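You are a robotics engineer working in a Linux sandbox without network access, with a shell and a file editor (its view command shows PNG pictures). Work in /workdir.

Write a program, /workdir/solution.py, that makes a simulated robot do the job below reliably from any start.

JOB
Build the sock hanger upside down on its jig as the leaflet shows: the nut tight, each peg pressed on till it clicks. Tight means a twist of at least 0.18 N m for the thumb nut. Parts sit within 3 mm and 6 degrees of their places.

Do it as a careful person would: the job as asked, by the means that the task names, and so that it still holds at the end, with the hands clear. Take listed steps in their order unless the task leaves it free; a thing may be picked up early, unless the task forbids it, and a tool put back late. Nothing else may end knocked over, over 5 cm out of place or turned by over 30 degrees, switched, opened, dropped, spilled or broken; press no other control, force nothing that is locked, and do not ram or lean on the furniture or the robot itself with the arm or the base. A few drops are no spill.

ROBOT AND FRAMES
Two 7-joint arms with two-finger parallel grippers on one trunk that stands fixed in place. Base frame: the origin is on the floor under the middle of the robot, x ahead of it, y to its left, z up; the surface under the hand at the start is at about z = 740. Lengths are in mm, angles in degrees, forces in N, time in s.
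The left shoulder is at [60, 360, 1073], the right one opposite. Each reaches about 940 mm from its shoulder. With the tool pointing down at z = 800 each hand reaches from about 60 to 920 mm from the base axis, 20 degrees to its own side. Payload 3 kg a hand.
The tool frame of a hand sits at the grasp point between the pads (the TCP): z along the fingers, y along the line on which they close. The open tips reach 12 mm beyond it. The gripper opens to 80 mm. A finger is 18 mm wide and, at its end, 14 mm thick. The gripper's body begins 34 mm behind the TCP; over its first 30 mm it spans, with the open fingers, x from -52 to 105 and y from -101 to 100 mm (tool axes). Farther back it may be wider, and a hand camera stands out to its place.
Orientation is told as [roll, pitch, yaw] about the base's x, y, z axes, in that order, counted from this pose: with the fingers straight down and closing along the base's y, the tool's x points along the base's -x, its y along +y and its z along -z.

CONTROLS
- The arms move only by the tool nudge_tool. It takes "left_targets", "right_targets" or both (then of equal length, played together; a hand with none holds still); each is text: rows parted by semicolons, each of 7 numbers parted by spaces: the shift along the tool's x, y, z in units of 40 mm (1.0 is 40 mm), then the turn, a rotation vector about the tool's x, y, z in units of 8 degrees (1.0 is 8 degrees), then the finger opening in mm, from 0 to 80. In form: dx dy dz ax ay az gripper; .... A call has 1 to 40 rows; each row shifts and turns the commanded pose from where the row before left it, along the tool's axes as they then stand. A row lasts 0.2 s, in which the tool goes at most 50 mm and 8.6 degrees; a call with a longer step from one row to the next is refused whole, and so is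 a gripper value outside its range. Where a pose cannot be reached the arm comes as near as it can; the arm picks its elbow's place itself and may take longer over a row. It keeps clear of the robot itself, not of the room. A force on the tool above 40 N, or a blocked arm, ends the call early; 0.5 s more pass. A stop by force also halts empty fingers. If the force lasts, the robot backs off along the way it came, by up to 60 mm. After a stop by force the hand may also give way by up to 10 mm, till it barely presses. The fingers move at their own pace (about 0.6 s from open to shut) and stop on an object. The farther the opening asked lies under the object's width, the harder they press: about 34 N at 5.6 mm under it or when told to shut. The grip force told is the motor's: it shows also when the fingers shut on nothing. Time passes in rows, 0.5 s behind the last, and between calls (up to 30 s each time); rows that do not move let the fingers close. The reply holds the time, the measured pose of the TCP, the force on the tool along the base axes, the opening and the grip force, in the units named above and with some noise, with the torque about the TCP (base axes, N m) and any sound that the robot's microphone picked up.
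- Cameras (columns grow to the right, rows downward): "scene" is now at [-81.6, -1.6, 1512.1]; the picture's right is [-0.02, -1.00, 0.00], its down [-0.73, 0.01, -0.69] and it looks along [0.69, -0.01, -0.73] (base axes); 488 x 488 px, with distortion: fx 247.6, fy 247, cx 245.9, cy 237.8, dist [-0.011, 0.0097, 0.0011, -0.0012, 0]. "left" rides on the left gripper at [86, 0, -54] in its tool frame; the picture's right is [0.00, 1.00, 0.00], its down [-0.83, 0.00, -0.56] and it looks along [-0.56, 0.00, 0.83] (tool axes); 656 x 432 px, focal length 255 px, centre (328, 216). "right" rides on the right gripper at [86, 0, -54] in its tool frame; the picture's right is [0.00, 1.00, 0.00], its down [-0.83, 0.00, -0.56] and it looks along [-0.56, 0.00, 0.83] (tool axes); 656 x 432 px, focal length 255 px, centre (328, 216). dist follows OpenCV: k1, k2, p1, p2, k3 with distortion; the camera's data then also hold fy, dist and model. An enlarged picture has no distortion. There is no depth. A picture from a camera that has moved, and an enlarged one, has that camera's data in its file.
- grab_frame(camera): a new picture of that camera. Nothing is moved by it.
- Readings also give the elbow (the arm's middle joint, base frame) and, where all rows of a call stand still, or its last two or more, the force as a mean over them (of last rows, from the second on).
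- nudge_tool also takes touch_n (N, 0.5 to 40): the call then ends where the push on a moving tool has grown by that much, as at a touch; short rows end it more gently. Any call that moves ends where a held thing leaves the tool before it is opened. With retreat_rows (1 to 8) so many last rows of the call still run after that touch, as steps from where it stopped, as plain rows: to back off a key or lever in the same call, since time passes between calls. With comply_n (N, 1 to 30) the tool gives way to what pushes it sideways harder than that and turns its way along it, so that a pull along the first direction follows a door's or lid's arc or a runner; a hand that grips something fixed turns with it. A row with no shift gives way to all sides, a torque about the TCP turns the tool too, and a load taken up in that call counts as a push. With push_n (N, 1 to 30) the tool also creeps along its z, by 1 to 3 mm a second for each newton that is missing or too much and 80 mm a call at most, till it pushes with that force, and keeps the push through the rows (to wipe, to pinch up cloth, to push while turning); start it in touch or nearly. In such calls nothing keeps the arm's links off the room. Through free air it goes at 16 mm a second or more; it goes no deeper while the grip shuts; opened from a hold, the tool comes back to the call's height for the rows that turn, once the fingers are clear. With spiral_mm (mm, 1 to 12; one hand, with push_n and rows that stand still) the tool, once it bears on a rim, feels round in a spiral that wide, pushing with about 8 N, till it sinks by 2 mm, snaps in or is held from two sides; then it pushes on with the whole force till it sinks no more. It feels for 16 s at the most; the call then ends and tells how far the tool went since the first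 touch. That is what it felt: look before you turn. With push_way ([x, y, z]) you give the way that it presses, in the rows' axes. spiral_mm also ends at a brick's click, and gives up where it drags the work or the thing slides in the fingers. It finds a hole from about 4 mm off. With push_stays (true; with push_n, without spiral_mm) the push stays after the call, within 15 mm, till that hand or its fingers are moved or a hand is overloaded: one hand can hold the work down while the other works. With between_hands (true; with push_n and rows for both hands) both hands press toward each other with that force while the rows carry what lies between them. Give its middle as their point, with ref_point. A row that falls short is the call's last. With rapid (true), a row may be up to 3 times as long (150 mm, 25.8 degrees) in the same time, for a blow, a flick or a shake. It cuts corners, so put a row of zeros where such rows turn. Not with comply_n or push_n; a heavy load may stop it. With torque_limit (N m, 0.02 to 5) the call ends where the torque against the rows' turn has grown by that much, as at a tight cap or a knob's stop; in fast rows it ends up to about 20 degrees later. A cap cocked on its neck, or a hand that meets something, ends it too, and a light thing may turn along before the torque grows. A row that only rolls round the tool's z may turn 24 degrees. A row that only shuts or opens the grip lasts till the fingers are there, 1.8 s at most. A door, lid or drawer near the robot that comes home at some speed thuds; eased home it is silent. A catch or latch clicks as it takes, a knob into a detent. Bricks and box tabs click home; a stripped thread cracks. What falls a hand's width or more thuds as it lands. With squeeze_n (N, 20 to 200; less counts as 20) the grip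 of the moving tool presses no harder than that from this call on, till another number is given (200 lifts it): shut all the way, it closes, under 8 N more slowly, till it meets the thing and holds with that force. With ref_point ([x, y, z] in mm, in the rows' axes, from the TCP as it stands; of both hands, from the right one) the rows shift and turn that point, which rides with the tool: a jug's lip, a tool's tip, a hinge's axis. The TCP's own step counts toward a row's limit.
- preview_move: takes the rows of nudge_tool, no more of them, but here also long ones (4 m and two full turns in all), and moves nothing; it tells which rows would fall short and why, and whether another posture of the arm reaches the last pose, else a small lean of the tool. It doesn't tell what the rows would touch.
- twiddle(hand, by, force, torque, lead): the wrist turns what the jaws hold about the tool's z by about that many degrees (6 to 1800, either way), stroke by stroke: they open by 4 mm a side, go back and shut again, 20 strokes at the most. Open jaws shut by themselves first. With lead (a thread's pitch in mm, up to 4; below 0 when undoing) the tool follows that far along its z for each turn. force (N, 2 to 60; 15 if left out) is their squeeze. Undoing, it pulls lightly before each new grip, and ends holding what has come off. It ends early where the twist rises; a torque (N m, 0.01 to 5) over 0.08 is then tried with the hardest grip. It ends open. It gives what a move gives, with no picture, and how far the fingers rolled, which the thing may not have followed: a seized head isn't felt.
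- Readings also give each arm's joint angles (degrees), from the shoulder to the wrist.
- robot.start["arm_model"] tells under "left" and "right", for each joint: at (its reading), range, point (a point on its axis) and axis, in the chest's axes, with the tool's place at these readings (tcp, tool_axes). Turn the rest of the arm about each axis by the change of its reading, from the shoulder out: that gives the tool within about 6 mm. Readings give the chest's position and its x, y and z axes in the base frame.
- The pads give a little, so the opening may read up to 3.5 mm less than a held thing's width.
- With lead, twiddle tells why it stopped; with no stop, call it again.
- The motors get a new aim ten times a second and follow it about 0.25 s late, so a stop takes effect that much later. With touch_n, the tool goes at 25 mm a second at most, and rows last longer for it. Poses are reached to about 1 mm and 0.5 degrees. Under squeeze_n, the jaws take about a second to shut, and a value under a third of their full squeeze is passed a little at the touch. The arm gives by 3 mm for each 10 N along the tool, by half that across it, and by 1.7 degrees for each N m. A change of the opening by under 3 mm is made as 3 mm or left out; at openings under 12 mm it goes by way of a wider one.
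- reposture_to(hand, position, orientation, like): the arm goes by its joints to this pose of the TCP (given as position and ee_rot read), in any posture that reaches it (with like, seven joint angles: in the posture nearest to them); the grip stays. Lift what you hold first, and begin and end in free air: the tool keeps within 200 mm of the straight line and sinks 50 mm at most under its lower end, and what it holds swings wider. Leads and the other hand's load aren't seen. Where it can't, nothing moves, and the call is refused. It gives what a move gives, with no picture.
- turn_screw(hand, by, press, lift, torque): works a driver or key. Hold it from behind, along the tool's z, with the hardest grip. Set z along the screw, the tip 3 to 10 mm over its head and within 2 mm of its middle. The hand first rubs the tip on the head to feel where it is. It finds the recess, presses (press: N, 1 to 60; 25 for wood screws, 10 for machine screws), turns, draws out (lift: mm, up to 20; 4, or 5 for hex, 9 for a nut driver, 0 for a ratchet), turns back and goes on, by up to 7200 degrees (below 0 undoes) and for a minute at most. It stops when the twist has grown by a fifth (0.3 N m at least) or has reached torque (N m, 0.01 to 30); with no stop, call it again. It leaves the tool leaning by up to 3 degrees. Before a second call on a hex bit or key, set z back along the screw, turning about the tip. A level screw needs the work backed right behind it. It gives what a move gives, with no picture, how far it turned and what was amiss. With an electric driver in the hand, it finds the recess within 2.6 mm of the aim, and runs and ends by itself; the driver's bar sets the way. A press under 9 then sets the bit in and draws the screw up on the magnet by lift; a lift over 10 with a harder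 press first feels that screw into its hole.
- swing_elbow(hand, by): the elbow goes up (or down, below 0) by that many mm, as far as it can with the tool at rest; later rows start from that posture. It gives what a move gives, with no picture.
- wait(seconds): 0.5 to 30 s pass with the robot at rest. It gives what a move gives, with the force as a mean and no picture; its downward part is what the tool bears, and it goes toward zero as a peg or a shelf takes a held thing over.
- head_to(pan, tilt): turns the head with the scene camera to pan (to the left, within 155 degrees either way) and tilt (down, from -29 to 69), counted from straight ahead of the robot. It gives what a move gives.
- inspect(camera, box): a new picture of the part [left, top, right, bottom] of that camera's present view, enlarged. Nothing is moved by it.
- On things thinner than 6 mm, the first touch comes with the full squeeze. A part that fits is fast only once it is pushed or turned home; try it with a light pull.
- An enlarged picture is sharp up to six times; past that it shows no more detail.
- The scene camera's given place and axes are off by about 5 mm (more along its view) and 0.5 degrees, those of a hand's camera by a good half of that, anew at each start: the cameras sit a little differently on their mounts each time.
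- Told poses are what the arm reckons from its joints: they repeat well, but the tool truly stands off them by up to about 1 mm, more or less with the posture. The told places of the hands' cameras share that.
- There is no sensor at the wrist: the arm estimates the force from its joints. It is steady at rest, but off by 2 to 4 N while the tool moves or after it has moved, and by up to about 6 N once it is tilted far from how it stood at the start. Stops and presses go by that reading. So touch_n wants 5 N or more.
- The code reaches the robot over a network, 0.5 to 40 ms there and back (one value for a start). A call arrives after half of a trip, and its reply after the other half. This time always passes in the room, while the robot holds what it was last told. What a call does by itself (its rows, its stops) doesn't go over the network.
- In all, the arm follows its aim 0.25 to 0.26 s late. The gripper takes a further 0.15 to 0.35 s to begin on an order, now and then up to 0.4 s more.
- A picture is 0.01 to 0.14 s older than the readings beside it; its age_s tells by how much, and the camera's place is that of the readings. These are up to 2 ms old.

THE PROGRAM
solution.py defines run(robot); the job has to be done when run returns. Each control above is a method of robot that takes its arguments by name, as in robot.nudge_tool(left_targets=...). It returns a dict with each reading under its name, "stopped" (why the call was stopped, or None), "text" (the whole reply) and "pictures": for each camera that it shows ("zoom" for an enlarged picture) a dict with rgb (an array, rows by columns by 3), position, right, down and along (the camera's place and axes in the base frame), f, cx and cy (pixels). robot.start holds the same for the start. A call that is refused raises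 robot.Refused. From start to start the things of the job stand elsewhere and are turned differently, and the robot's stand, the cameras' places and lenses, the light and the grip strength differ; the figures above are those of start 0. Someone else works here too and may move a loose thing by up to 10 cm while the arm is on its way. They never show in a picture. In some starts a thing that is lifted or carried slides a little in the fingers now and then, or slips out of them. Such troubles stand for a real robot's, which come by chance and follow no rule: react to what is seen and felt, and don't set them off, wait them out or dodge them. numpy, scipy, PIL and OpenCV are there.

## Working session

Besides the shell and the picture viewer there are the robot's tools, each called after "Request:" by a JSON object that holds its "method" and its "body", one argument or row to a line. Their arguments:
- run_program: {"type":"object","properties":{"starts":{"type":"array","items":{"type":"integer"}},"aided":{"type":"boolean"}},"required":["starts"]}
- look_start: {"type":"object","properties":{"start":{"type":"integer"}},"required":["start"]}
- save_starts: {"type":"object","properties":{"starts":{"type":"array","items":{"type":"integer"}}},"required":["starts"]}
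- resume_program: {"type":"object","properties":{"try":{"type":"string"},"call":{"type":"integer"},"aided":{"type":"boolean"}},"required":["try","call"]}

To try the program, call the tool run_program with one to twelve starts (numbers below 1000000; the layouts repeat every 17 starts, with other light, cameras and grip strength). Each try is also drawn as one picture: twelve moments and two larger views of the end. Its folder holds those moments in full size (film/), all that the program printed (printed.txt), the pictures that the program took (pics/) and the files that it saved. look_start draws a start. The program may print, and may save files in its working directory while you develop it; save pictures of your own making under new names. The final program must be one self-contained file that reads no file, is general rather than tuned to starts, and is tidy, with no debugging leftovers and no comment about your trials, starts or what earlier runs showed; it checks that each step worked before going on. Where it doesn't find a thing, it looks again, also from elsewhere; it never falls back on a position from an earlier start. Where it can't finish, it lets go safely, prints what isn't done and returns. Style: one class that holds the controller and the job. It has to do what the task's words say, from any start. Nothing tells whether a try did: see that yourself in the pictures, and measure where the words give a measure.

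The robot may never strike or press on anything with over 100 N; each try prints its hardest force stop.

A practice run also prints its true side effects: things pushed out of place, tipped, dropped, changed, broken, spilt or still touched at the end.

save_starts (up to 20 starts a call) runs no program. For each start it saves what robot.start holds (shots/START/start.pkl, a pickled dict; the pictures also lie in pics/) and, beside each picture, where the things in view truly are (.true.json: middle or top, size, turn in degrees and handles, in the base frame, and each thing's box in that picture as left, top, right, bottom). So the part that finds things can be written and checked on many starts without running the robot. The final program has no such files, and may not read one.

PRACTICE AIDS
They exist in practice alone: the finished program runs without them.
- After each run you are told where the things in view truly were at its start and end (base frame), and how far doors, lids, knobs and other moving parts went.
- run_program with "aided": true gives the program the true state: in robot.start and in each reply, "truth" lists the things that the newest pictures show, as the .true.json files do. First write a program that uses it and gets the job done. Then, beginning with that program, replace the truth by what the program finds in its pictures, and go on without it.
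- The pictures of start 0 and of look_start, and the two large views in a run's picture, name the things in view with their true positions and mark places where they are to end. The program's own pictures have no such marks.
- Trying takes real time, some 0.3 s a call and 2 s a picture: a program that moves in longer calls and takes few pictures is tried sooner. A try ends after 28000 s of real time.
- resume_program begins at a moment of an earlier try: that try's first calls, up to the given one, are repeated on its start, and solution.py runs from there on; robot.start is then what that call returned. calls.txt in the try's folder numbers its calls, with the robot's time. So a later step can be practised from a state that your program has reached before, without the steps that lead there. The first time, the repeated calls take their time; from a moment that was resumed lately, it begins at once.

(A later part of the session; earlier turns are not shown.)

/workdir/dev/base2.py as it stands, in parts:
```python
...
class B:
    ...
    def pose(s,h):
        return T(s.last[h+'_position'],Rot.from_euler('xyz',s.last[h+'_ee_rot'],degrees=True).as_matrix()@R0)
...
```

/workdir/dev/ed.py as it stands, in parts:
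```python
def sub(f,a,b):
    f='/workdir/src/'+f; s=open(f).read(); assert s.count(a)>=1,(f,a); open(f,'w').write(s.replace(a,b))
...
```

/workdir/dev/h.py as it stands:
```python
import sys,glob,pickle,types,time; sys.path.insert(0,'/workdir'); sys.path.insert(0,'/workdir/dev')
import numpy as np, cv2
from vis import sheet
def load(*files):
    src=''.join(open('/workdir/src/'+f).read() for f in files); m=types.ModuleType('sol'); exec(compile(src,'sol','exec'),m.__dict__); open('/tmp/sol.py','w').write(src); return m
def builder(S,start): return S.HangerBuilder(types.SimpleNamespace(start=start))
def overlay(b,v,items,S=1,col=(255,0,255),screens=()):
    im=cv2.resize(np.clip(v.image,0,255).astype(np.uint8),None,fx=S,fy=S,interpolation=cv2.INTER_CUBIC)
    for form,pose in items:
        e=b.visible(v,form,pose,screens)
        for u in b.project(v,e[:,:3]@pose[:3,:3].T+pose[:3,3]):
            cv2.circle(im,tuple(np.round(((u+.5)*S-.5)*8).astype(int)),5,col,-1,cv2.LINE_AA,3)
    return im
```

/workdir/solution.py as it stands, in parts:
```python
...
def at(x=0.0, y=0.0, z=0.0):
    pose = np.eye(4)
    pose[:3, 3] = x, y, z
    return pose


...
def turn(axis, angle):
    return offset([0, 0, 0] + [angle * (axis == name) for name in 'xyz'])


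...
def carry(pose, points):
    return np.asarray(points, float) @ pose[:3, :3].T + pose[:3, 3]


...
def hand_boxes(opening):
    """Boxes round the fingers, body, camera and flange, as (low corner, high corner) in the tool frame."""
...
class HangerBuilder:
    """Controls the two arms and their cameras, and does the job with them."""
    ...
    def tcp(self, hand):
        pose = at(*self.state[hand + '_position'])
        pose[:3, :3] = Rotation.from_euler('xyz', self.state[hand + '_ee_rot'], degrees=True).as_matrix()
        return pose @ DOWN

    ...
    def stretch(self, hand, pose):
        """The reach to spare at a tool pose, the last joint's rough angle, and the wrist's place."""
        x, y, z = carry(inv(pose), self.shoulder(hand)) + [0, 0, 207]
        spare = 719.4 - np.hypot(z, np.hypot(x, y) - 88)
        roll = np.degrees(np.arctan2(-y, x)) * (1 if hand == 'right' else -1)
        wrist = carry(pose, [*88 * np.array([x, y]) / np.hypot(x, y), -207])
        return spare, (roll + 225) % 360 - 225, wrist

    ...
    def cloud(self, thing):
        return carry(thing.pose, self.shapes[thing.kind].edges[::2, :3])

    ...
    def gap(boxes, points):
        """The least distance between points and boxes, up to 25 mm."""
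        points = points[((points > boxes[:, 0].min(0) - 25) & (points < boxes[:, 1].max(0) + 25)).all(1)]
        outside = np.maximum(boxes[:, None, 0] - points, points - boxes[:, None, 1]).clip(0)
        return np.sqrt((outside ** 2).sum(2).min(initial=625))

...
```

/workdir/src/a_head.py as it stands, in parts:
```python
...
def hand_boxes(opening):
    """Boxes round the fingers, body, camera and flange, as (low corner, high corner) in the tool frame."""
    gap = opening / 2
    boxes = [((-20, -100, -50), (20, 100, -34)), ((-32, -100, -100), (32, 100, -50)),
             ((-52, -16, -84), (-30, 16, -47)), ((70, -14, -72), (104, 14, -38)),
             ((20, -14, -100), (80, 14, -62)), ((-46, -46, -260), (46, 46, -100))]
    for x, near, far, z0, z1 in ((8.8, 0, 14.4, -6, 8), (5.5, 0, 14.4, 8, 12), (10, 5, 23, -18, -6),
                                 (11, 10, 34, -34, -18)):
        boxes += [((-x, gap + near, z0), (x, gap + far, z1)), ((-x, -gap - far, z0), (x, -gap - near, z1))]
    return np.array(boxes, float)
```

```bash
cd /workdir/runs/025_start5; awk -F'[][]' '$2>=174 && $2<=200' trace.txt | cut -c1-230; echo; awk -F'[][]' '$2>=228 && $2<=276' trace.txt | cut -c1-230
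```

```text
[174]  measure [-0.1, -0.3, 1.0][0.1, 0.6, 0.5] 0.90
[174] STEP nut
[174] PLAN nut left cost 7.4 [913.0, 129.0, 740.0] -> [774.0, -19.0, 846.0] grasp [0.0, 0.0, 16.0] lean 46 open 40
[175]   move l 272.2 [913.0, 129.0, 895.9] [-0.2, -0.1, 0.1]   F [-3.1, -0.7, 0.6] w 39.9  q [-11, 74, 45, 58, -78, 23, -143]
[176]   move l 273.9 [913.2, 130.0, 800.8] [-0.0, 0.9, -0.4]   F [-2.4, 0.4, 0.5] w 39.9  q [-7, 87, 44, 45, -81, 19, -144]
[178]   move l 275.4 [913.1, 129.2, 772.2] [0.8, -0.1, 0.0]   F [-2.2, -1.0, 0.6] w 39.9  q [-5, 94, 48, 38, -76, 18, -157]
[179]   move l 277.3 [912.2, 129.1, 763.0] [-0.1, -0.2, 6.8] 6 STOP F [-2.1, -0.1, 1.5] w 39.9  q [-4, 96, 49, 36, -75, 18, -158]
[180]   move l 278.6 [912.7, 129.7, 760.5] [0.4, 0.4, 4.3] 8 STOP F [-2.2, 0.1, 2.0] w 39.9  q [-3, 97, 49, 34, -74, 17, -161]
[180] !! pick the hand met something on its way to the nut
[181]   move l 280.1 [911.2, 129.1, 896.4] [-1.5, -0.6, 0.5]   F [-3.4, -0.2, 0.8] w 39.9  q [-12, 74, 46, 59, -76, 21, -148]
[182]   move l 283.0 [867.7, 141.3, 955.1] [0.4, -0.6, 0.1]   F [-1.6, 0.0, 0.0] w 79.8  q [-19, 63, 54, 70, -64, 43, -152]
[183]   move l 284.2 [866.9, 142.8, 955.1] [-0.4, 0.9, 0.1]   F [-2.3, -0.9, 0.0] w 79.8  q [-19, 62, 54, 71, -64, 42, -152]
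[186] survey 913 130 ['nut 912 129 740 y-1 s0 q0.79']
[186] PLAN nut left cost 6.3 [912.0, 130.0, 740.0] -> [774.0, -19.0, 846.0] grasp [0.0, 0.0, 16.0] lean 46 open 40
[187]   move l 287.9 [912.7, 128.9, 896.0] [0.4, -0.8, 0.2]   F [-3.5, 0.6, 1.4] w 39.9  q [-11, 74, 45, 58, -77, 22, -144]
[188]   move l 289.6 [911.8, 130.4, 800.7] [-0.5, 0.7, -0.5]   F [-1.4, 0.6, 1.2] w 39.9  q [-6, 86, 41, 46, -76, 17, -146]
[190]   move l 290.8 [912.7, 129.5, 772.3] [0.6, 0.4, 0.1]   F [-1.5, 0.0, 1.2] w 39.9  q [-1, 90, 36, 38, -78, 19, -136]
[191]   move l 292.8 [910.6, 128.4, 756.5] [-1.5, -0.7, 0.3] 6  F [-2.8, -0.1, 0.1] w 39.9  q [0, 93, 37, 34, -77, 18, -138]
[192]   move l 293.9 [911.8, 128.3, 756.2]    F [-2.3, 0.4, -0.1] w 28.9  q [1, 94, 38, 33, -76, 18, -140]
[193]   move l 295.2 [910.8, 127.9, 772.3] [-1.0, -0.4, 0.1]   F [-2.1, 0.4, 0.4] w 28.9  q [-1, 89, 36, 40, -78, 18, -135]
[193]  picked [-0.3, -0.6, 0.0][0.0, 0.0, 7.3] 0.73
[194]   move l 296.7 [911.6, 128.2, 900.0] [0.8, 0.3, 0.3]   F [-2.1, 0.3, 0.5] w 28.9  q [-9, 71, 40, 58, -79, 24, -132]
[195]   move l 300.2 [752.5, -5.7, 900.9] [-0.3, 0.7, 1.2]   F [-3.1, -0.2, 1.8] w 28.9  q [-11, 57, 42, 88, -96, 13, -119]
[196]   move l 301.3 [753.2, -7.1, 899.6] [0.4, -0.7, -0.1]   F [-2.7, -0.5, 1.7] w 28.9  q [-10, 57, 42, 88, -96, 14, -118]
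[197]  hold [0.3, -0.2, 0.9][0.1, 0.4, -0.0] 0.89
[198]  measure [0.3, 0.1, 0.0][-0.0, 0.0, 0.5] 0.73
[198]  locate hub [774.6, -19.2, 816.0][-0.0, 0.0, -0.3]
[199]   move l 302.7 [774.0, -18.8, 890.6] [-0.2, 0.0, -0.2]   F [-1.9, 0.3, 0.7] w 28.9  q [-8, 61, 42, 81, -94, 14, -122]
[200]   move l 304.0 [774.7, -18.8, 879.8] [0.5, 0.0, 0.0]   F [-2.3, -1.0, 1.0] w 28.9  q [-7, 62, 41, 80, -95, 14, -121]

[228]  measure [-0.0, -0.9, 0.6][-0.0, 0.0, 0.0] 0.92
[229]  measure [0.2, -0.8, 0.0][0.0, -0.0, 0.5] 0.74
[229]  locate hub [774.9, -19.5, 816.0][-0.0, 0.0, 0.3]
[230]   move r 529.8 [732.2, -40.1, 954.9] [0.1, -0.1, -0.1]   F [-2.1, 0.5, -0.9] w 79.4  q [-6, 37, 34, 101, -44, 22, -151]
[231]   move r 530.9 [732.1, -40.0, 954.4] [-0.0, 0.0, -0.6]   F [-2.1, 0.0, -0.5] w 79.4  q [-6, 37, 34, 101, -44, 22, -151]
[233]  measure [-0.0, 0.2, 0.0][0.0, 0.0, 0.5] 0.81
[233]  locate hub [774.9, -19.3, 816.0][-0.0, 0.0, 0.8]
[234]  measure [0.4, 0.1, -0.0][0.0, 0.0, 0.5] 0.96
[234]  locate arm [776.0, -88.7, 816.0][-0.0, 0.0, -88.7]
[235]  measure [0.3, 2.8, 0.0][-0.0, 0.0, 2.9] 0.91
[235]  locate arm [771.1, 50.0, 816.0][-0.0, 0.0, 93.7]
[236]  measure [0.2, 0.3, -0.0][-0.0, 0.0, 0.5] 0.94
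[236]  locate arm [844.1, -18.1, 816.0][-0.0, 0.0, 1.3]
[237]  measure [0.1, 0.3, -0.0][-0.0, 0.0, 0.2] 0.95
[237]  locate arm [705.8, -20.6, 816.0][-0.0, -0.0, -179.0]
[237] ASIDE yYXx [1.1 3.8 1.3 1.3] yaw [1.3, 3.7, 1.3, 1.0] true hub [1.0]
[238]   move r 540.5 [431.0, -429.7, 1052.1] [1.0, 0.3, 2.1]   F [0.1, 0.7, -0.5] w 79.4  q [-27, -30, 16, 150, 9, 59, -18]
[239]   move r 541.6 [429.5, -429.9, 1049.5] [-0.5, 0.1, -0.5]   F [0.0, -1.2, -2.4] w 79.4  q [-27, -30, 16, 151, 9, 59, -18]
[240]   move l 546.2 [771.8, 37.2, 897.6] [-0.0, -0.8, 2.1]   F [-1.2, 0.8, -0.7] w 28.1  q [6, 61, 36, 56, -33, 71, -50]
[241]   move l 547.3 [771.8, 37.7, 876.1] [-0.0, -0.3, 0.1]   F [-1.6, 0.2, 0.5] w 28.1  q [6, 63, 35, 57, -33, 69, -50]
[242]  measure [-0.6, -0.4, 0.0][-0.0, 0.0, -0.2] 0.90
[242]  locate arm [771.5, 49.4, 816.0][-0.0, 0.0, 93.5]
[243]   move l 548.4 [771.9, 37.3, 856.5] [-0.3, -0.1, -0.0]   F [-1.5, 0.2, 0.7] w 28.1  q [6, 65, 34, 56, -33, 68, -50]
[244]   move l 549.9 [772.0, 37.2, 845.5] [-0.2, -0.2, -0.0]   F [0.1, 0.4, 1.0] w 28.1  q [6, 65, 34, 56, -34, 66, -50]
[245]   move l 551.6 [772.0, 37.6, 830.8] [0.0, 0.4, -0.2] 6  F [-1.3, 1.1, 1.0] w 28.1  q [6, 67, 33, 56, -34, 65, -50]
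[245]  lower -1.7
[246]   move l 552.8 [772.1, 37.6, 830.9]    F [-1.0, 1.1, 1.3] w 14.8  q [6, 67, 33, 56, -34, 65, -50]
[247]   move l 554.9 [776.9, 36.9, 831.1] [0.8, -0.2, 0.1]   F [0.0, 0.9, 0.7] w 15.2  q [7, 68, 34, 52, -34, 67, -57]
[248]   move l 556.0 [775.8, 36.9, 831.1]    F [-0.7, 0.1, 0.5] w 28.1  q [7, 68, 34, 53, -34, 67, -58]
[249]   move l 557.4 [776.4, 37.3, 860.8] [0.6, 0.4, -0.3]   F [-0.5, 0.1, 0.6] w 28.1  q [7, 66, 34, 53, -34, 69, -59]
[249] CENTRE arm  -1.0 -1.0
[250]   move l 558.2 [776.0, 37.8, 895.9] [-0.4, 0.5, 0.2]   F [-0.9, 1.3, 1.1] w 28.1  q [7, 63, 35, 53, -32, 72, -59]
[251]   move l 563.3 [427.7, 428.8, 1048.7] [-2.3, -1.2, -1.3]   F [-1.4, -0.4, -0.6] w 79.4  q [-48, -36, 36, 150, 23, 62, -29]
[252]   move l 564.4 [430.6, 429.9, 1049.7] [0.6, -0.1, -0.3]   F [-1.1, -0.1, 0.1] w 79.4  q [-49, -35, 36, 150, 23, 62, -29]
[253]   move r 568.5 [777.4, -21.8, 908.3] [2.5, -1.9, 0.3]   F [-1.6, -0.6, -0.6] w 41.4  q [16, 61, 20, 49, -19, 72, 31]
[254]   move r 569.6 [774.8, -19.6, 908.2] [-0.1, 0.3, 0.2]   F [-3.8, -2.5, -0.1] w 41.4  q [16, 61, 20, 49, -18, 72, 31]
[255]  measure [-0.3, -0.3, 0.4][0.0, 0.0, 0.0] 0.94
[256]  measure [-0.1, -0.1, 0.0][-0.0, 0.0, -0.4] 0.82
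[256]  locate hub [774.8, -20.0, 816.0][-0.0, 0.0, 0.5]
[257]   move r 571.1 [775.1, -20.1, 875.5] [0.3, -0.1, 0.3]   F [-3.1, -1.2, 0.7] w 41.4  q [16, 63, 20, 50, -19, 69, 31]
[258]   move r 572.6 [774.5, -20.5, 864.1] [-0.3, -0.5, -0.1]   F [-1.9, -0.8, 0.1] w 41.4  q [16, 64, 19, 51, -19, 68, 31]
[259]   move r 574.0 [775.0, -19.3, 864.7] [0.2, 0.7, 0.5]   F [-3.4, -0.8, -1.1] w 41.4  q [16, 64, 20, 50, -18, 68, 31]
[260]   move r 575.3 [775.0, -20.7, 864.6] [0.2, -0.7, 0.4]   F [-3.1, 0.0, 0.7] w 41.4  q [16, 64, 19, 50, -19, 68, 31]
[261]   move r 576.6 [775.0, -19.9, 864.2] [0.2, 0.1, -0.0]   F [-4.7, -0.9, -0.1] w 41.4  q [16, 64, 19, 51, -19, 68, 31]
[262]   move r 578.4 [774.5, -20.0, 849.7] [-0.5, -0.1, -0.0] 6  F [-2.4, -1.8, 1.8] w 41.4  q [16, 65, 19, 51, -19, 67, 31]
[262]  lower -1.5
[265]   move r 606.4 [774.2, -20.3, 849.6]    F [-2.5, 2.1, 0.9] w 42.6  q [19, 64, 13, 51, -13, 66, 60]
[266]   move r 608.5 [775.1, -19.5, 907.9] [0.2, 0.4, -0.1]   F [-2.0, -1.0, -1.3] w 42.6  q [17, 61, 18, 49, -16, 72, 30]
[267]  measure [-0.1, -0.9, 0.7][0.0, 0.0, 0.0] 0.94
[268]  measure [0.1, -0.8, 0.0][0.0, -0.0, -0.5] 0.73
[268]  locate hub [774.9, -20.8, 816.0][-0.0, 0.0, -0.0]
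[269]   move r 615.6 [731.7, -40.5, 955.0] [-0.4, -0.5, 0.0]   F [-0.8, 1.4, -1.0] w 80.2  q [-16, 43, 47, 99, -59, 28, -143]
[270]   move r 616.7 [731.7, -40.3, 954.7] [-0.4, -0.3, -0.3]   F [-0.9, 1.2, -0.8] w 80.2  q [-16, 43, 47, 99, -59, 28, -143]
[272]  measure [0.2, 0.1, 0.0][0.0, 0.0, 0.6] 0.80
[272]  locate hub [775.1, -20.7, 816.0][-0.0, 0.0, 0.6]
[273]  measure [0.1, 0.0, -0.0][-0.0, 0.0, 0.0] 0.96
[273]  locate arm [776.0, -90.2, 816.0][-0.0, 0.0, -88.9]
[274]  measure [0.1, 0.1, 0.0][-0.0, 0.0, -0.1] 0.91
[274]  locate arm [772.0, 48.7, 816.0][-0.0, 0.0, 93.2]
[275]  measure [0.2, -0.0, -0.0][-0.0, 0.0, 0.0] 0.95
[275]  locate arm [844.5, -19.8, 816.0][-0.0, 0.0, 1.0]
[276]  measure [0.1, -0.2, 0.0][-0.0, 0.0, -0.1] 0.95
[276]  locate arm [705.9, -21.5, 816.0][-0.0, -0.0, -179.4]
[276] ASIDE yYXx [0.9 3.2 1.  0.8] yaw [1.1, 3.2, 1.0, 0.6] true hub [1.0]
[276] STEP red
```

```bash
cd /workdir; cat dev/tr.py; ls runs | tr '\n' ' '; ls runs/025_start5; df -h /workdir | tail -1
```

```text
"""compact digest of a run's trace"""
import sys,re
for name in sys.argv[1:]:
    out=[]; F=None; fmax=0
    for l in open('/workdir/runs/%s/trace.txt'%name):
        w=l.split(); n=w[0]
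        if w[1]=='STEP': out.append('\n'+n+w[2][:3])
        elif w[1]=='PLAN': out.append('%s%s'%(w[3][0].upper(),w[w.index('lean')+1]))
        elif w[1]=='CENTRE': out.append('C'+w[2]+w[4]+w[-1])
        elif w[1]=='ASIDE': out.append(' '.join(w[2:]))
        elif w[1]=='DRAG': out.append('DRAG')
        elif w[1]=='survey': out.append('S')
        elif w[1]=='lower': out.append('l'+w[2]); fmax=0
        elif w[1]=='press': out.append('%s(%.0fN %s)'%('click' if w[2]=='True' else 'NOCLICK',fmax,''.join(w[3:])[1:-1]))
        elif w[1]=='!!' and w[2]!='fit_part': out.append('!!'+n+' '.join(w[3:])[:60])
        elif w[1] in('hold','picked','measure'):
            v=[float(x) for x in re.findall(r'-?\d+\.\d+',l)]; d=sum(x*x for x in v[:3])**.5; r=sum(x*x for x in v[3:6])**.5
            if d>1.5 or v[6]<0.6 or r>2.5: out.append('%s%s%.1f/%.0f/q%.2f'%(w[1][0],n,d,r,v[6]))
        elif w[1]=='move':
            m=re.search(r'F \[([^\]]*)\]',l); fmax=max(fmax,float(m.group(1).split(',')[2]))
    print(name,' '.join(out))
002_start0 003_start0 004_start0 006_start0 007_start0 008_start0 009_start0 010_start0 011_start0 012_start0 013_start0 014_start0 015_start1 015_start10 015_start14 015_start2 015_start5 015_start6 015_start7 015_start9 016_start9 017_start0 018_start0 018_start13 018_start9 019_start0 020_start0 021_start0 022_start0 022_start13 023_start13 023_start3 023_start9 024_start3 025_start1 025_start2 025_start4 025_start5 calls.txt
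film
film.png
log.pkl
pics
printed.txt
solution.py
trace.txt
/dev/vda        252G  2.6G   79G   4% /
```

```bash
cd /workdir/dev; cat yaw.py; python3 - <<'E'
import pickle
d=pickle.load(open('/workdir/runs/025_start5/log.pkl','rb'))
last=None
for i,l in enumerate(d['log'],1):
    if isinstance(l[2],dict) and l[2].get('truth'):
        t=[x for x in l[2]['truth'] if ('arm' in x['name'] or 'hub' in x['name'])]
        if i==38 or i==59: print(t[:1])
        s=' '.join('%s:%s/%s'%(x['name'][-3:],[round(v) for v in x.get('middle',x.get('top'))[:2]],x['yaw']) for x in t if x.get('middle',x.get('top'))[2]>800)
        if s!=last: print(i,l[0][:4],s)
        last=s
E
```

```text
import sys,re
for name in sys.argv[1:]:
    out=[]
    for l in open('/workdir/runs/%s/trace.txt'%name):
        w=l.split()
        if w[1]=='STEP': out.append('|'+w[2][:3])
        if w[1]=='CENTRE': out.append('C')
        if w[1]=='locate':
            x,y,z,_,_,a=[float(v) for v in re.findall(r'-?\d+\.\d+',l)]
            if w[2]=='hub': out.append('h%.1f'%(y+20.4))
            else:
                k=round(a/90)%4; out.append('%s%+.1f'%(['X','Y','x','y'][k],(a+45)%90-45)+('(%.1f)'%(y+20.4-(0,69,0,-69)[k]) if 1 else ''))
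    s=' '.join(out); print(name,s[s.index('|tru'):])Traceback (most recent call last):
  File "<stdin>", line 8, in <module>
  File "<stdin>", line 8, in <genexpr>
TypeError: 'NoneType' object is not subscriptable
```

```bash
cd /workdir/dev; python3 - <<'E'
import pickle
d=pickle.load(open('/workdir/runs/025_start5/log.pkl','rb'))
for i,l in enumerate(d['log'],1):
    if i>200 and isinstance(l[2],dict) and l[2].get('truth'):
        for x in l[2]['truth']: 
            if 'hub' in x['name'] or 'arm' in x['name']: print(x)
        break
E
```

```text
{'name': 'hanger arm', 'centre': [773.0, -88.0, 825.0], 'size': [122.0, 16.0, 18.0], 'yaw': -92.0, 'tilt': 0, 'foot_top_z': [816.0, 834.0]}
{'name': 'hanger arm', 'centre': [773.0, 50.0, 825.0], 'size': [122.0, 16.0, 18.0], 'yaw': 92.0, 'tilt': 0, 'foot_top_z': [816.0, 834.0]}
{'name': 'hanger arm', 'centre': [843.0, -20.0, 825.0], 'size': [122.0, 16.0, 18.0], 'yaw': -2.0, 'tilt': 0, 'foot_top_z': [816.0, 834.0]}
{'name': 'hanger arm', 'centre': [705.0, -18.0, 825.0], 'size': [122.0, 16.0, 18.0], 'yaw': 179.0, 'tilt': 0, 'foot_top_z': [816.0, 834.0]}
{'name': 'hanger hub', 'centre': [775.0, -19.0, 806.0], 'size': [58.0, 58.0, 110.0], 'yaw': -90.0, 'tilt': 0, 'foot_top_z': [751.0, 861.0]}
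```

```bash
cd /workdir/dev; cat > yw.py <<'E'
import pickle,sys,re
for name in sys.argv[1:]:
    d=pickle.load(open('/workdir/runs/%s/log.pkl'%name,'rb'))
    steps={int(l.split()[0][1:-1]):l.split()[2] for l in open('/workdir/runs/%s/trace.txt'%name) if l.split()[1]=='STEP'}
    last={}; out=[]
    for i,l in enumerate(d['log'],1):
        if i-1 in steps: out.append('\n|'+steps[i-1][:3])
        if l[0]=='twiddle': out.append('T')
        if isinstance(l[2],dict) and l[2].get('truth'):
            for x in l[2]['truth']:
                c=x.get('centre')
                if x['name']=='hanger hub': k='H'; v='%d@%d'%(x['yaw']+90,c[1]+20)
                elif x['name']=='hanger arm' and abs(c[2]-825)<2:
                    q=round(x['yaw']/90)%4; k='XYxy'[q]; v='%d'%((x['yaw']+45)%90-45)
                else: continue
                if last.get(k)!=v: out.append('%d:%s%s'%(i,k,v))
                last[k]=v
    print(name,' '.join(out))
E
python3 yw.py 025_start5 025_start1 025_start2 025_start4
```

```text
025_start5 9:H0@0 
|arm 70:y0 70:H0@-1 72:y-1 72:H-1@-1 73:y-2 
|arm 95:Y-1 97:H0@1 
|arm 119:X0 121:X-1 
|arm 143:H0@0 144:Y-2 144:x-1 144:H0@1 145:X-2 145:H0@2 146:H0@1 
|dis 167:X-1 
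|nut 179:Y-1 180:Y2 180:X-2 203:H0@2 
|cla T 222:y-1 222:Y1 222:X-1 222:H-1@0 T T 224:x-2 T 225:y1 225:Y4 225:X1 225:x1 225:H1@0 247:y-3 247:Y-1 247:X-3 247:x-3 247:H-3@0 248:y0 248:Y2 248:X0 248:x-1 248:H0@0 T 263:y1 263:Y3 263:X1 263:x1 263:H1@-1 T 
|red 300:x0 302:X0 303:H1@-2 304:X1 305:X0 306:X1 306:H1@-1 307:H1@-2 308:y0 308:Y2 308:X0 308:H0@-2 310:H0@-1 
|yel 348:x-1 348:H0@-2 349:x0 349:H0@-1 350:H0@0 
|yel 373:H0@-1 374:H0@0 379:y-1 379:Y1 379:X-1 379:x-1 379:H-1@0 380:y0 380:Y2 380:X0 380:H0@0 
|yel 401:X-1 404:X0 408:X-1 
|yel 433:X0 437:X-1 441:X0 
|blu 474:X-1 476:X0 476:x0 
|blu 498:H0@-1 499:X-1 500:x-1 505:X0 505:x0 506:H0@0 507:y-1 507:Y1 507:X-2 507:x-2 507:H-1@0 
|blu 535:y0 535:Y2 535:X0 535:x0 535:H0@0 
|blu
025_start1 9:H0@0 
|arm 43:y0 43:H0@-2 45:y-1 45:H0@-1 
|arm 83:Y0 83:H0@0 85:Y-1 
|arm 110:X0 112:X-1 
|arm 155:x0 157:x-1 
|dis 178:Y-2 178:X-2 178:H0@1 179:x0 179:H1@2 180:Y-1 180:X-1 
|nut 200:H0@2 
|cla T 218:H-1@2 T 219:y0 219:X-2 219:H-1@3 T 220:Y0 220:x1 T 221:y2 221:Y1 221:X-1 221:x2 221:H1@3 
|red 255:y1 255:H0@3 259:x1 263:H0@1 264:x2 264:H1@1 
|yel 295:x1 295:H0@0 299:Y0 300:Y1 300:H0@-1 
|yel 326:x2 326:H1@0 328:H0@0 332:H1@0 335:H0@0 
|yel 362:H1@0 366:x1 366:H0@-1 
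|yel 390:x2 393:x1 396:x2 398:Y0 398:X-2 398:x1 398:H0@0 399:y0 
|blu 424:y1 
|blu 458:y0 463:y1 463:Y1 463:X-1 463:x2 
|blu 487:H1@-1 488:H0@0 493:Y0 493:x1 493:H0@-1 495:y0 495:X-2 
|blu 521:y1 526:Y1 526:X-1 528:Y0 528:X-2
025_start2 9:H0@0 
|arm 42:y0 42:H0@-1 44:y-1 44:H-1@-1 
|arm 68:Y0 70:Y-1 70:H-1@0 
|arm 93:X-1 93:H0@0 94:y-2 95:y-1 95:H-2@-1 96:X-2 
|arm 120:H-1@-1 121:x-2 121:H0@0 
|dis 145:y-2 145:H0@-1 
|nut 
|cla T 203:y-1 203:X-1 203:H-1@-1 T 204:X0 204:x-3 204:H-1@-2 T 205:Y1 205:y1 205:X1 205:x-2 205:H0@-2 T 
|red 239:Y0 239:y0 239:H0@-3 240:Y1 240:H0@-2 241:Y0 246:H0@1 
|yel 328:H0@0 329:H0@1 330:H0@0 
|yel 377:H0@1 
|yel 
|yel 
|blu 473:X0 474:X1 
|blu 497:X0 497:H0@0 498:X1 504:Y1 504:y1 
|blu 527:x-1 527:H1@-1 532:Y0 532:x-2 532:H0@0 534:y0 
|blu 556:y1 557:y0
025_start4 9:H0@0 
|arm 46:y0 46:H0@-1 48:y-1 48:H-1@0 49:y-2 
|arm 75:Y-1 77:H0@0 
|arm 104:X0 106:X-1 
|arm 128:x0 130:H0@1 131:x-1 
|dis 154:H0@0 
|nut 179:X0 181:X-1 
|cla T 199:y-1 199:X0 199:H-1@0 T 200:Y0 T 201:y1 201:x2 201:Y2 201:X3 201:H1@0 T 202:y0 202:x1 202:Y1 202:X2 
|red 235:x0 235:H0@-1 
|yel 
|yel 302:x1 302:H1@0 307:x0 307:H0@0 308:x1 312:H0@1 314:H1@1 
|yel 333:H0@1 336:H0@2 338:H0@1 339:x0 
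|yel 362:H0@2 364:H0@1 369:x1 370:H1@1 
|blu 392:H0@1 394:H1@1 402:x0 402:H0@1 403:X1 
|blu 428:y-1 428:Y0 428:H0@2 429:y0 429:Y1 429:X2 430:X1 431:X2 432:H0@1 436:H0@0 
|blu 
|blu
```

```bash
cd /workdir/dev; cat rp.py | head -60; python3 - <<'E'
import pickle,sys
sys.path.insert(0,'/workdir')
from solution import *
d=pickle.load(open('/workdir/runs/025_start5/log.pkl','rb'))
class R: start=d['start']
b=HangerBuilder(R); vars(b).update(pickle.loads(d['snaps'][174]))
for n in (178,179,180,191):
    b.state=d['log'][n-1][2]; T=b.tcp('left'); 
    print(n, b.state['left_position'], b.state['left_ee_rot'], b.state['left_elbow'], b.state['left_force'], b.state['left_wrist_torque'], b.state['stopped'])
    sp,ro,wr=b.stretch('left',T); print(' wrist est',carry(inv(T),wr).round())
    for t in b.built:
        if t.kind=='arm':
            P=b.cloud(t); Q=carry(inv(T),P); g=b.gap(hand_boxes(40),Q)
            r=np.hypot(Q[:,0],Q[:,1]); k=r.argmin()
            print('  ',t.pose[:2,3].round(),'gap %.1f'%g,'axis dist %.1f'%r[k],Q[k].round(),'wrist dist %.0f'%norm(P-wr,axis=1).min())
E
```

```text
"""rp.py RUN_START n1 n2 ...: overlays of the last fit made on the picture of these calls (from fits.pkl)"""
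from h import *
from PIL import Image
NS=types.SimpleNamespace
def sol(): return load('a_head.py','b_motion.py','c_camera.py','d_find.py','e_plan.py','f_job.py')
class Run:
    def __init__(s,name,S=None):
        s.dir=glob.glob('/workdir/runs/'+name)[0]; d=pickle.load(open(s.dir+'/log.pkl','rb')); s.start=d['start']; s.log=d['log']; s.fits=d.get('fits',{}); s.S=S or sol()
        s.b=builder(s.S,s.start); s.b.mount=d.get('mount',s.b.mount); s.d=d
        fs=sorted((f for f in glob.glob(s.dir+'/pics/*.png') if '/000_' not in f),key=lambda f:int(f.split('/')[-1].split('_')[0])); ns=[n for n,l in enumerate(s.log,1) if isinstance(l[2],dict) and l[2]['pictures']]; s.files=dict(zip(ns,fs))
    def view(s,n):
        name,kw,r=s.log[n-1]; hand=kw['camera']; key='zoom' if name=='inspect' else hand
        pic=dict(r['pictures'][key]); pic['rgb']=np.array(Image.open(s.files[n]).convert('RGB'))
        s.b.state=next(l[2] for l in s.log[:n][::-1] if isinstance(l[2],dict) and hand+'_position' in l[2])
        return s.b.view(hand,pic)
if __name__=='__main__':
    R=Run(sys.argv[1]); ims=[]
    for n in map(int,sys.argv[2:]):
        v=R.view(n); fs=R.fits.get(n,[]); items=[]
        if fs:
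            kind,p0,p1,share=max(fs,key=lambda f:f[3]); print(n,kind,len(fs),'%.2f'%share)
            if kind in R.b.shapes: items=[(R.b.shapes[kind],p1)]
        ims.append(overlay(R.b,v,items,screens=v.fingers))
    sheet(ims,cols=2)
178 [913.1, 129.2, 772.2] [0.0, 45.9, 161.4] [375.8, 324.9, 996.2] [-2.2, -1.0, 0.6] [0.07, -0.04, 0.11] None
 wrist est [ -87.   12. -207.]
   [773. -88.] gap 25.0 axis dist 190.7 [-14. 190. -89.] wrist dist 221
   [775.  50.] gap 9.0 axis dist 72.6 [ -43.   59. -120.] wrist dist 98
   [843. -20.] gap 25.0 axis dist 149.1 [ 56. 138.  -5.] wrist dist 211
   [705. -18.] gap 25.0 axis dist 181.9 [ -27.  180. -105.] wrist dist 197
179 [912.2, 129.1, 763.0] [0.2, 45.5, 161.7] [373.0, 319.0, 987.9] [-2.1, -0.1, 1.5] [0.11, -0.05, 0.02] stopped in row 7 (left hand): the force on the tool changed by as much as was asked; the commanded pose now lies on the row's line, as far along as the tool got
 wrist est [ -87.   11. -207.]
   [773. -88.] gap 25.0 axis dist 189.9 [ -8. 190. -95.] wrist dist 220
   [775.  50.] gap 9.8 axis dist 68.8 [ -37.   58. -126.] wrist dist 96
   [843. -20.] gap 25.0 axis dist 151.6 [ 63. 138. -11.] wrist dist 210
   [705. -18.] gap 25.0 axis dist 180.6 [ -22.  179. -110.] wrist dist 196
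180 [912.7, 129.7, 760.5] [0.2, 46.0, 161.3] [370.8, 316.1, 983.1] [-2.2, 0.1, 2.0] [-0.03, 0.0, 0.0] stopped in row 3 (left hand): the force on the tool changed by as much as was asked; the commanded pose now lies on the row's line, as far along as the tool got
 wrist est [ -87.   13. -207.]
   [773. -88.] gap 25.0 axis dist 191.0 [ -5. 191. -96.] wrist dist 220
   [775.  50.] gap 11.7 axis dist 68.6 [ -34.   60. -128.] wrist dist 96
   [843. -20.] gap 25.0 axis dist 153.0 [ 65. 138. -12.] wrist dist 210
   [705. -18.] gap 25.0 axis dist 181.6 [ -18.  181. -112.] wrist dist 196
191 [910.6, 128.4, 756.5] [0.3, 45.9, 170.9] [372.1, 307.9, 989.9] [-2.8, -0.1, 0.1] [0.07, 0.04, 0.06] None
 wrist est [ -86.  -20. -207.]
   [773. -88.] gap 25.0 axis dist 176.2 [ -22.  175. -119.] wrist dist 218
   [775.  50.] gap 0.0 axis dist 52.2 [ -35.   38. -135.] wrist dist 94
   [843. -20.] gap 25.0 axis dist 149.1 [ 31. 146. -52.] wrist dist 208
   [705. -18.] gap 25.0 axis dist 164.9 [ -34.  161. -133.] wrist dist 193
```

```bash
cd /workdir/dev; python3 - <<'E'
import pickle,sys
sys.path.insert(0,'/workdir')
from solution import *
np.set_printoptions(suppress=True,linewidth=200)
d=pickle.load(open('/workdir/runs/025_start5/log.pkl','rb'))
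class R: start=d['start']
b=HangerBuilder(R); vars(b).update(pickle.loads(d['snaps'][174]))
for n,yaw in ((179,-1),(180,2),(191,2)):
    b.state=d['log'][n-1][2]; T=b.tcp('left')
    A=at(775,-19.3+19,816)@turn('z',90+yaw)@at(50)
    P=[[49,0,18],[5,0,18],[61,-8,10],[61,8,10],[30,-8,10],[0,-8,10]]
    print(n,carry(inv(T)@A,P).round().tolist())
    J=b.jig.pose; print('   jig',carry(inv(T)@J,[[9,126,75.5],[-9,126,75.5],[126,9,75.5]]).round().tolist())
E
ls /workdir/runs/025_start5/film; grep -n "" /workdir/runs/025_start5/calls.txt | sed -n 176,182p | cut -c1-150
```

```text
179 [[-33.0, 72.0, -134.0], [-24.0, 114.0, -125.0], [-36.0, 58.0, -126.0], [-46.0, 63.0, -137.0], [-29.0, 88.0, -119.0], [-23.0, 116.0, -113.0]]
   jig [[-43.0, 63.0, -119.0], [-55.0, 68.0, -131.0], [60.0, 137.0, -13.0]]
180 [[-33.0, 75.0, -140.0], [-22.0, 116.0, -128.0], [-37.0, 61.0, -132.0], [-47.0, 67.0, -143.0], [-29.0, 90.0, -124.0], [-22.0, 118.0, -116.0]]
   jig [[-40.0, 64.0, -121.0], [-52.0, 70.0, -133.0], [63.0, 137.0, -14.0]]
191 [[-37.0, 52.0, -149.0], [-31.0, 95.0, -143.0], [-39.0, 39.0, -139.0], [-49.0, 42.0, -151.0], [-34.0, 69.0, -135.0], [-30.0, 99.0, -131.0]]
   jig [[-42.0, 43.0, -128.0], [-55.0, 46.0, -141.0], [51.0, 139.0, -32.0]]
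00_0s.png
01_36s.png
02_66s.png
03_113s.png
04_142s.png
05_180s.png
06_227s.png
07_283s.png
08_469s.png
09_676s.png
10_837s.png
11_1030s.png
176:176 273.9 s nudge_tool
177:177 274.0 s inspect
178:178 275.4 s nudge_tool
179:179 277.3 s nudge_tool
180:180 278.6 s nudge_tool
181:181 280.1 s nudge_tool
182:182 283.0 s nudge_tool
```

View /workdir/runs/025_start5/film.png

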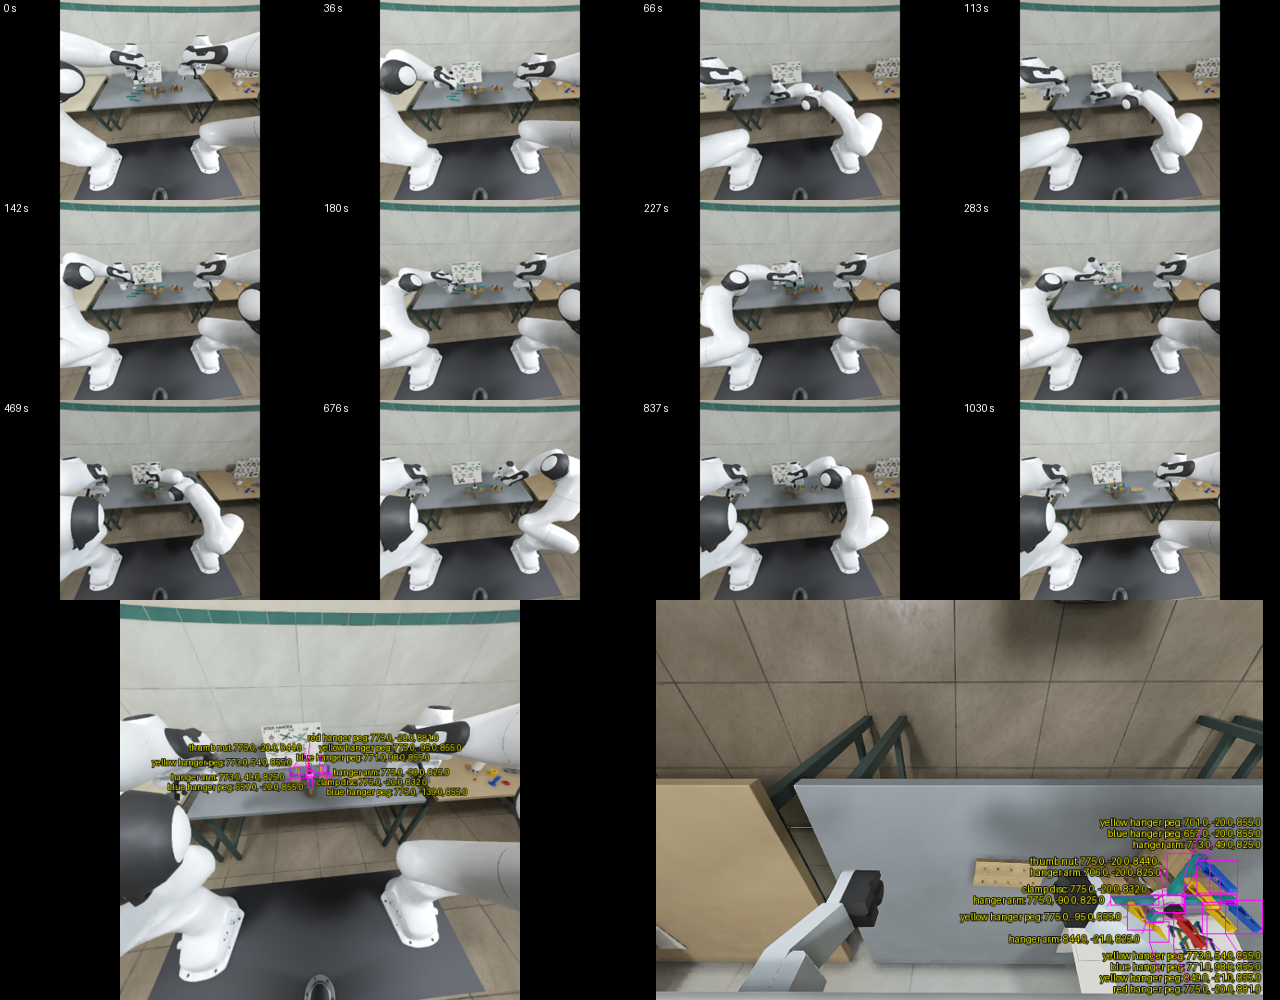

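```bash
cd /workdir/dev; cat t_plan.py; cat ed.py; cat h.py | head -60
```

```text
from h import *
import json
S=load('a_head.py','b_motion.py','c_camera.py','d_find.py','e_plan.py','f_job.py'); NS=types.SimpleNamespace; at,turn=S.at,S.turn
K={'hanger arm':'arm','clamp disc':'disc','thumb nut':'nut','red hanger peg':'red','yellow hanger peg':'yellow','blue hanger peg':'blue'}
def world(s):
    b=builder(S,pickle.load(open(f'/workdir/shots/{s}/start.pkl','rb'))); th={}
    for f in glob.glob(f'/workdir/shots/{s}/pics/*.true.json'):
        d=json.load(open(f)); d=d if isinstance(d,list) else d['things']
        for t in d: th[t['name'],tuple(t['centre'])]=t
    b.loose=[NS(kind=K[t['name']],pose=at(*t['centre'][:2],750.3 if 'peg' in t['name'] else 740)@turn('z',t['yaw'])) for t in th.values() if t['name'] in K]
    b.jig=NS(kind='jig',pose=at(775.2,-20.4,740),parent=None); b.hub=NS(kind='hub',pose=at(775.2,-20.4,815.5),parent=None); b.built=[b.jig,b.hub]
    return b
if __name__=='__main__':
  for s in sys.argv[1:]:
    b=world(s); out=[]; t0=time.time()
    def pick(p):
        b.forget(p.thing); b.held=p.thing; out.append('%s%s%d/%.0f:%.0f'%(p.thing.kind[0],p.hand[0].upper(),round(180-S.slant(p.grasp)),p.grasp[0 if p.thing.kind=='arm' else 2,3],p.cost))
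    def install(base,seat): t=b.held; b.held=None; t.pose=base.pose@seat; t.parent=base; b.built.append(t)
    def set_down(pl): t=b.held; b.held=None; t.pose=pl; b.loose.append(t); out.append('RELAY')
    b.pick=pick; b.install=install; b.set_down=set_down; b.park=lambda *h:None; b.calibrate=lambda h:True; b.find_jig=lambda:None; b.search=lambda k:[t for t in b.loose if t.kind==k]
    def drag(p): p.thing.pose=at(*p.way)@p.thing.pose; out.append('DRAG%s/%.0f'%(p.way[:2].round(),p.cost))
    b.drag=drag
    b.clamp=lambda:setattr(b.built[-1],'pose',b.hub.pose@at(z=22)); b.attempt=lambda f,*a:f(*a)
    try: b.build()
    except RuntimeError as e: out.append(str(e))
    print(s,'%.0fs'%(time.time()-t0),*out,flush=True)
def sub(f,a,b):
    f='/workdir/src/'+f; s=open(f).read(); assert s.count(a)>=1,(f,a); open(f,'w').write(s.replace(a,b))
def between(f,a,b,new):
    f='/workdir/src/'+f; s=open(f).read(); i=s.index(a); j=s.index(b,i) if b else len(s); open(f,'w').write(s[:i]+new+s[j:])
import sys,glob,pickle,types,time; sys.path.insert(0,'/workdir'); sys.path.insert(0,'/workdir/dev')
import numpy as np, cv2
from vis import sheet
def load(*files):
    src=''.join(open('/workdir/src/'+f).read() for f in files); m=types.ModuleType('sol'); exec(compile(src,'sol','exec'),m.__dict__); open('/tmp/sol.py','w').write(src); return m
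def builder(S,start): return S.HangerBuilder(types.SimpleNamespace(start=start))
def overlay(b,v,items,S=1,col=(255,0,255),screens=()):
    im=cv2.resize(np.clip(v.image,0,255).astype(np.uint8),None,fx=S,fy=S,interpolation=cv2.INTER_CUBIC)
    for form,pose in items:
        e=b.visible(v,form,pose,screens)
        for u in b.project(v,e[:,:3]@pose[:3,:3].T+pose[:3,3]):
            cv2.circle(im,tuple(np.round(((u+.5)*S-.5)*8).astype(int)),5,col,-1,cv2.LINE_AA,3)
    return im
```

```bash
cd /workdir/dev; export OMP_NUM_THREADS=1; python3 - <<'E'
from ed import *
sub('a_head.py',"((-32, -100, -100), (32, 100, -50))","((-32, -100, -127), (32, 100, -50))")
E
(python3 t_plan.py 0 1 2 3 4 5 6 7 > /tmp/p1.txt &  python3 t_plan.py 8 9 10 11 12 13 14 15 16 > /tmp/p2.txt; wait); cat /tmp/p1.txt /tmp/p2.txt | cut -c1-230
```

```text
0 4s aR38/-22:6 aL0/-22:3 aL20/-22:9 aL10/-22:7 dL20/19:4 nL33/16:5 rR0/57:4 yR19/57:8 yR15/57:8 yR0/57:4 yR0/57:4 bR40/52:6 bR40/52:7 bR0/52:2 bR0/52:1
1 6s aR12/0:6 aL0/-22:6 aL20/-22:8 aL38/-22:4 RELAY aL0/-22:2 dL20/19:4 nL33/16:4 rR0/57:4 yR19/57:8 yR15/57:8 yR0/57:4 yR0/57:3 bR40/52:6 bR33/52:6 bR0/52:2 bR0/52:1
2 5s aR12/16:8 aL0/-22:3 aL20/-22:8 aL0/-22:2 dL10/18:4 nL46/16:6 rR0/57:4 yR19/57:8 yR15/57:8 yR0/57:3 yR0/57:3 bR40/52:6 bR33/52:6 bR0/52:2 bR19/52:3
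3 6s aR12/-22:3 aL0/-22:3 aL20/-22:8 aL0/-22:2 dL20/19:4 DRAG[ 0. 70.]/3 nL33/16:4 rR0/57:4 yR19/57:8 yR15/57:8 yR0/57:3 yR0/57:3 bR40/57:6 bR33/52:7 bR0/52:2 bR0/52:2
4 4s aR0/-22:2 aL0/-22:3 aL20/-22:8 aL0/-22:5 dL46/19:6 nL27/16:5 rR0/57:4 yR19/57:8 yR15/57:8 yR0/57:3 yR0/57:3 bR40/52:6 bR33/52:6 bR0/52:2 bR0/52:1
5 6s aR12/16:7 aL0/-22:3 aL20/-22:8 aL0/-22:3 dL20/19:4 DRAG[-35.  61.]/2 nL20/16:3 rR0/57:4 yR19/57:8 yR15/57:8 yR0/57:4 yR0/57:4 bR40/52:6 bR33/52:6 bR0/52:2 bR0/52:1
6 4s aR12/-12:5 aL0/-22:3 aL20/-22:8 aL0/-22:3 dL10/18:4 nL27/16:5 rR0/57:4 yR19/57:8 yR15/57:8 yR0/57:4 yR0/57:4 bR40/57:6 bR40/52:8 bR0/52:2 bR43/52:5
7 9s aR33/-22:5 aL0/-22:4 aL20/-22:10 aL27/-22:3 RELAY aL0/-22:2 dL33/20:5 DRAG[ 0. 70.]/3 nL10/15:3 rR0/57:4 yR19/57:8 yR15/57:8 yR0/57:4 yR0/57:4 bR40/52:6 bR33/52:6 bR0/52:2 bR0/52:1
8 6s aR12/-22:4 aL0/-22:3 aL20/-22:9 aL0/-22:2 dL10/18:4 nL20/16:3 rR0/57:4 yR19/57:8 yL0/57:4 yR0/57:3 yR0/57:3 bR40/52:6 bL0/52:2 bR0/52:1 bR0/52:1
9 8s aR12/-22:3 aL0/-22:3 aL20/-22:8 aL0/-22:2 dL38/20:5 DRAG[-35.  61.]/4 nL46/16:4 rR0/57:4 yR19/57:8 yR15/57:8 yR0/57:4 yR0/57:4 bR40/52:6 bR33/52:6 bR0/52:2 bR0/52:1
10 5s aR12/-22:3 aL0/-22:3 aL20/-22:9 aL0/-22:2 dL27/19:5 nL27/16:4 rR0/57:4 yR19/57:8 yR15/57:8 yR0/57:4 yR0/57:4 bR40/52:6 bR33/52:7 bR0/52:2 bR0/52:1
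11 5s aR38/-22:5 aL0/-22:3 aL20/-22:8 aL0/-22:2 dL20/19:4 nL27/16:4 rR0/57:4 yR19/57:8 yR15/57:8 yR0/57:4 yR0/57:3 bR40/52:6 bR33/52:6 bR0/52:2 bR0/52:1
12 5s aR12/-12:5 aL0/-22:4 aL20/-22:9 aL0/-22:2 dL10/18:4 nL33/16:4 rR0/57:4 yR19/57:8 yR15/57:8 yR0/57:4 yR0/57:4 bR40/52:6 bR33/52:6 bR0/52:2 bR0/52:1
13 7s aR12/16:7 aL0/-22:2 aL20/-22:9 aL0/-22:3 dL10/18:4 DRAG[ 0. 70.]/4 nL20/16:4 rR0/57:4 yR19/57:8 yR15/57:8 yR0/57:3 yR0/57:3 bR40/52:6 bR33/52:6 bR0/52:2 bR0/52:3
14 4s aR12/-22:3 aL0/-22:3 aL20/-22:8 aL0/-22:2 dL20/19:4 nL27/16:4 rR0/57:4 yR19/57:8 yR15/57:8 yR0/57:4 yR26/57:6 bR40/52:6 bR33/52:6 bR0/52:2 bR8/52:2
15 5s aR0/-22:2 aL0/-22:3 aL20/-22:8 aL0/-22:2 dL20/19:4 nL27/16:4 rR0/57:4 yR19/57:8 yR15/57:8 yR0/57:3 yR0/57:3 bR40/52:6 bR33/52:6 bR0/52:2 bR26/52:3
16 5s aR0/-22:2 aL0/-22:3 aL20/-22:8 aL0/-22:2 dL42/20:6 nL20/16:3 rR0/57:4 yR19/57:8 yR15/57:8 yR0/57:3 yR0/57:3 bR40/52:6 bR33/52:6 bR0/52:2 bR0/52:1
```

```bash
cd /workdir/runs; grep -H "slipped\|sits badly\|cannot be brought\|not where" */trace.txt | grep -v fit_part | cut -c1-140; python3 - <<'E'
import pickle,glob
for f in sorted(glob.glob('/workdir/runs/*/log.pkl')):
    try: d=pickle.load(open(f,'rb'))
    except Exception: continue
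    log=d['log'] if isinstance(d,dict) else d
    for i,l in enumerate(log,1):
        r=l[2]
        if isinstance(r,dict) and 'left the tool' in (r.get('stopped') or ''):
            h='left' if 'left_targets' in l[1] else 'right'
            print(f.split('/')[-2],i,r['stopped'][:60],r.get('heard'))
            for j in range(i-4,i):
                q=log[j][2]
                if isinstance(q,dict) and h+'_position' in q: print('    ',j+1,q['t'],q[h+'_position'],q[h+'_grip_width'],len(log[j][1].get(h+'_targets','').split(';')))
E
```

```text
017_start0/trace.txt:[86] !! move the arm slipped out of the fingers
018_start9/trace.txt:[89] !! pick the arm is not where it was seen
022_start0/trace.txt:[68] !! pick the arm is not where it was seen
023_start3/trace.txt:[462] !! move the blue peg slipped out of the fingers
025_start1/trace.txt:[56] !! pick the arm is not where it was seen
025_start5/trace.txt:[38] !! move the arm slipped out of the fingersTraceback (most recent call last):
  File "<stdin>", line 7, in <module>
KeyError: 2
```

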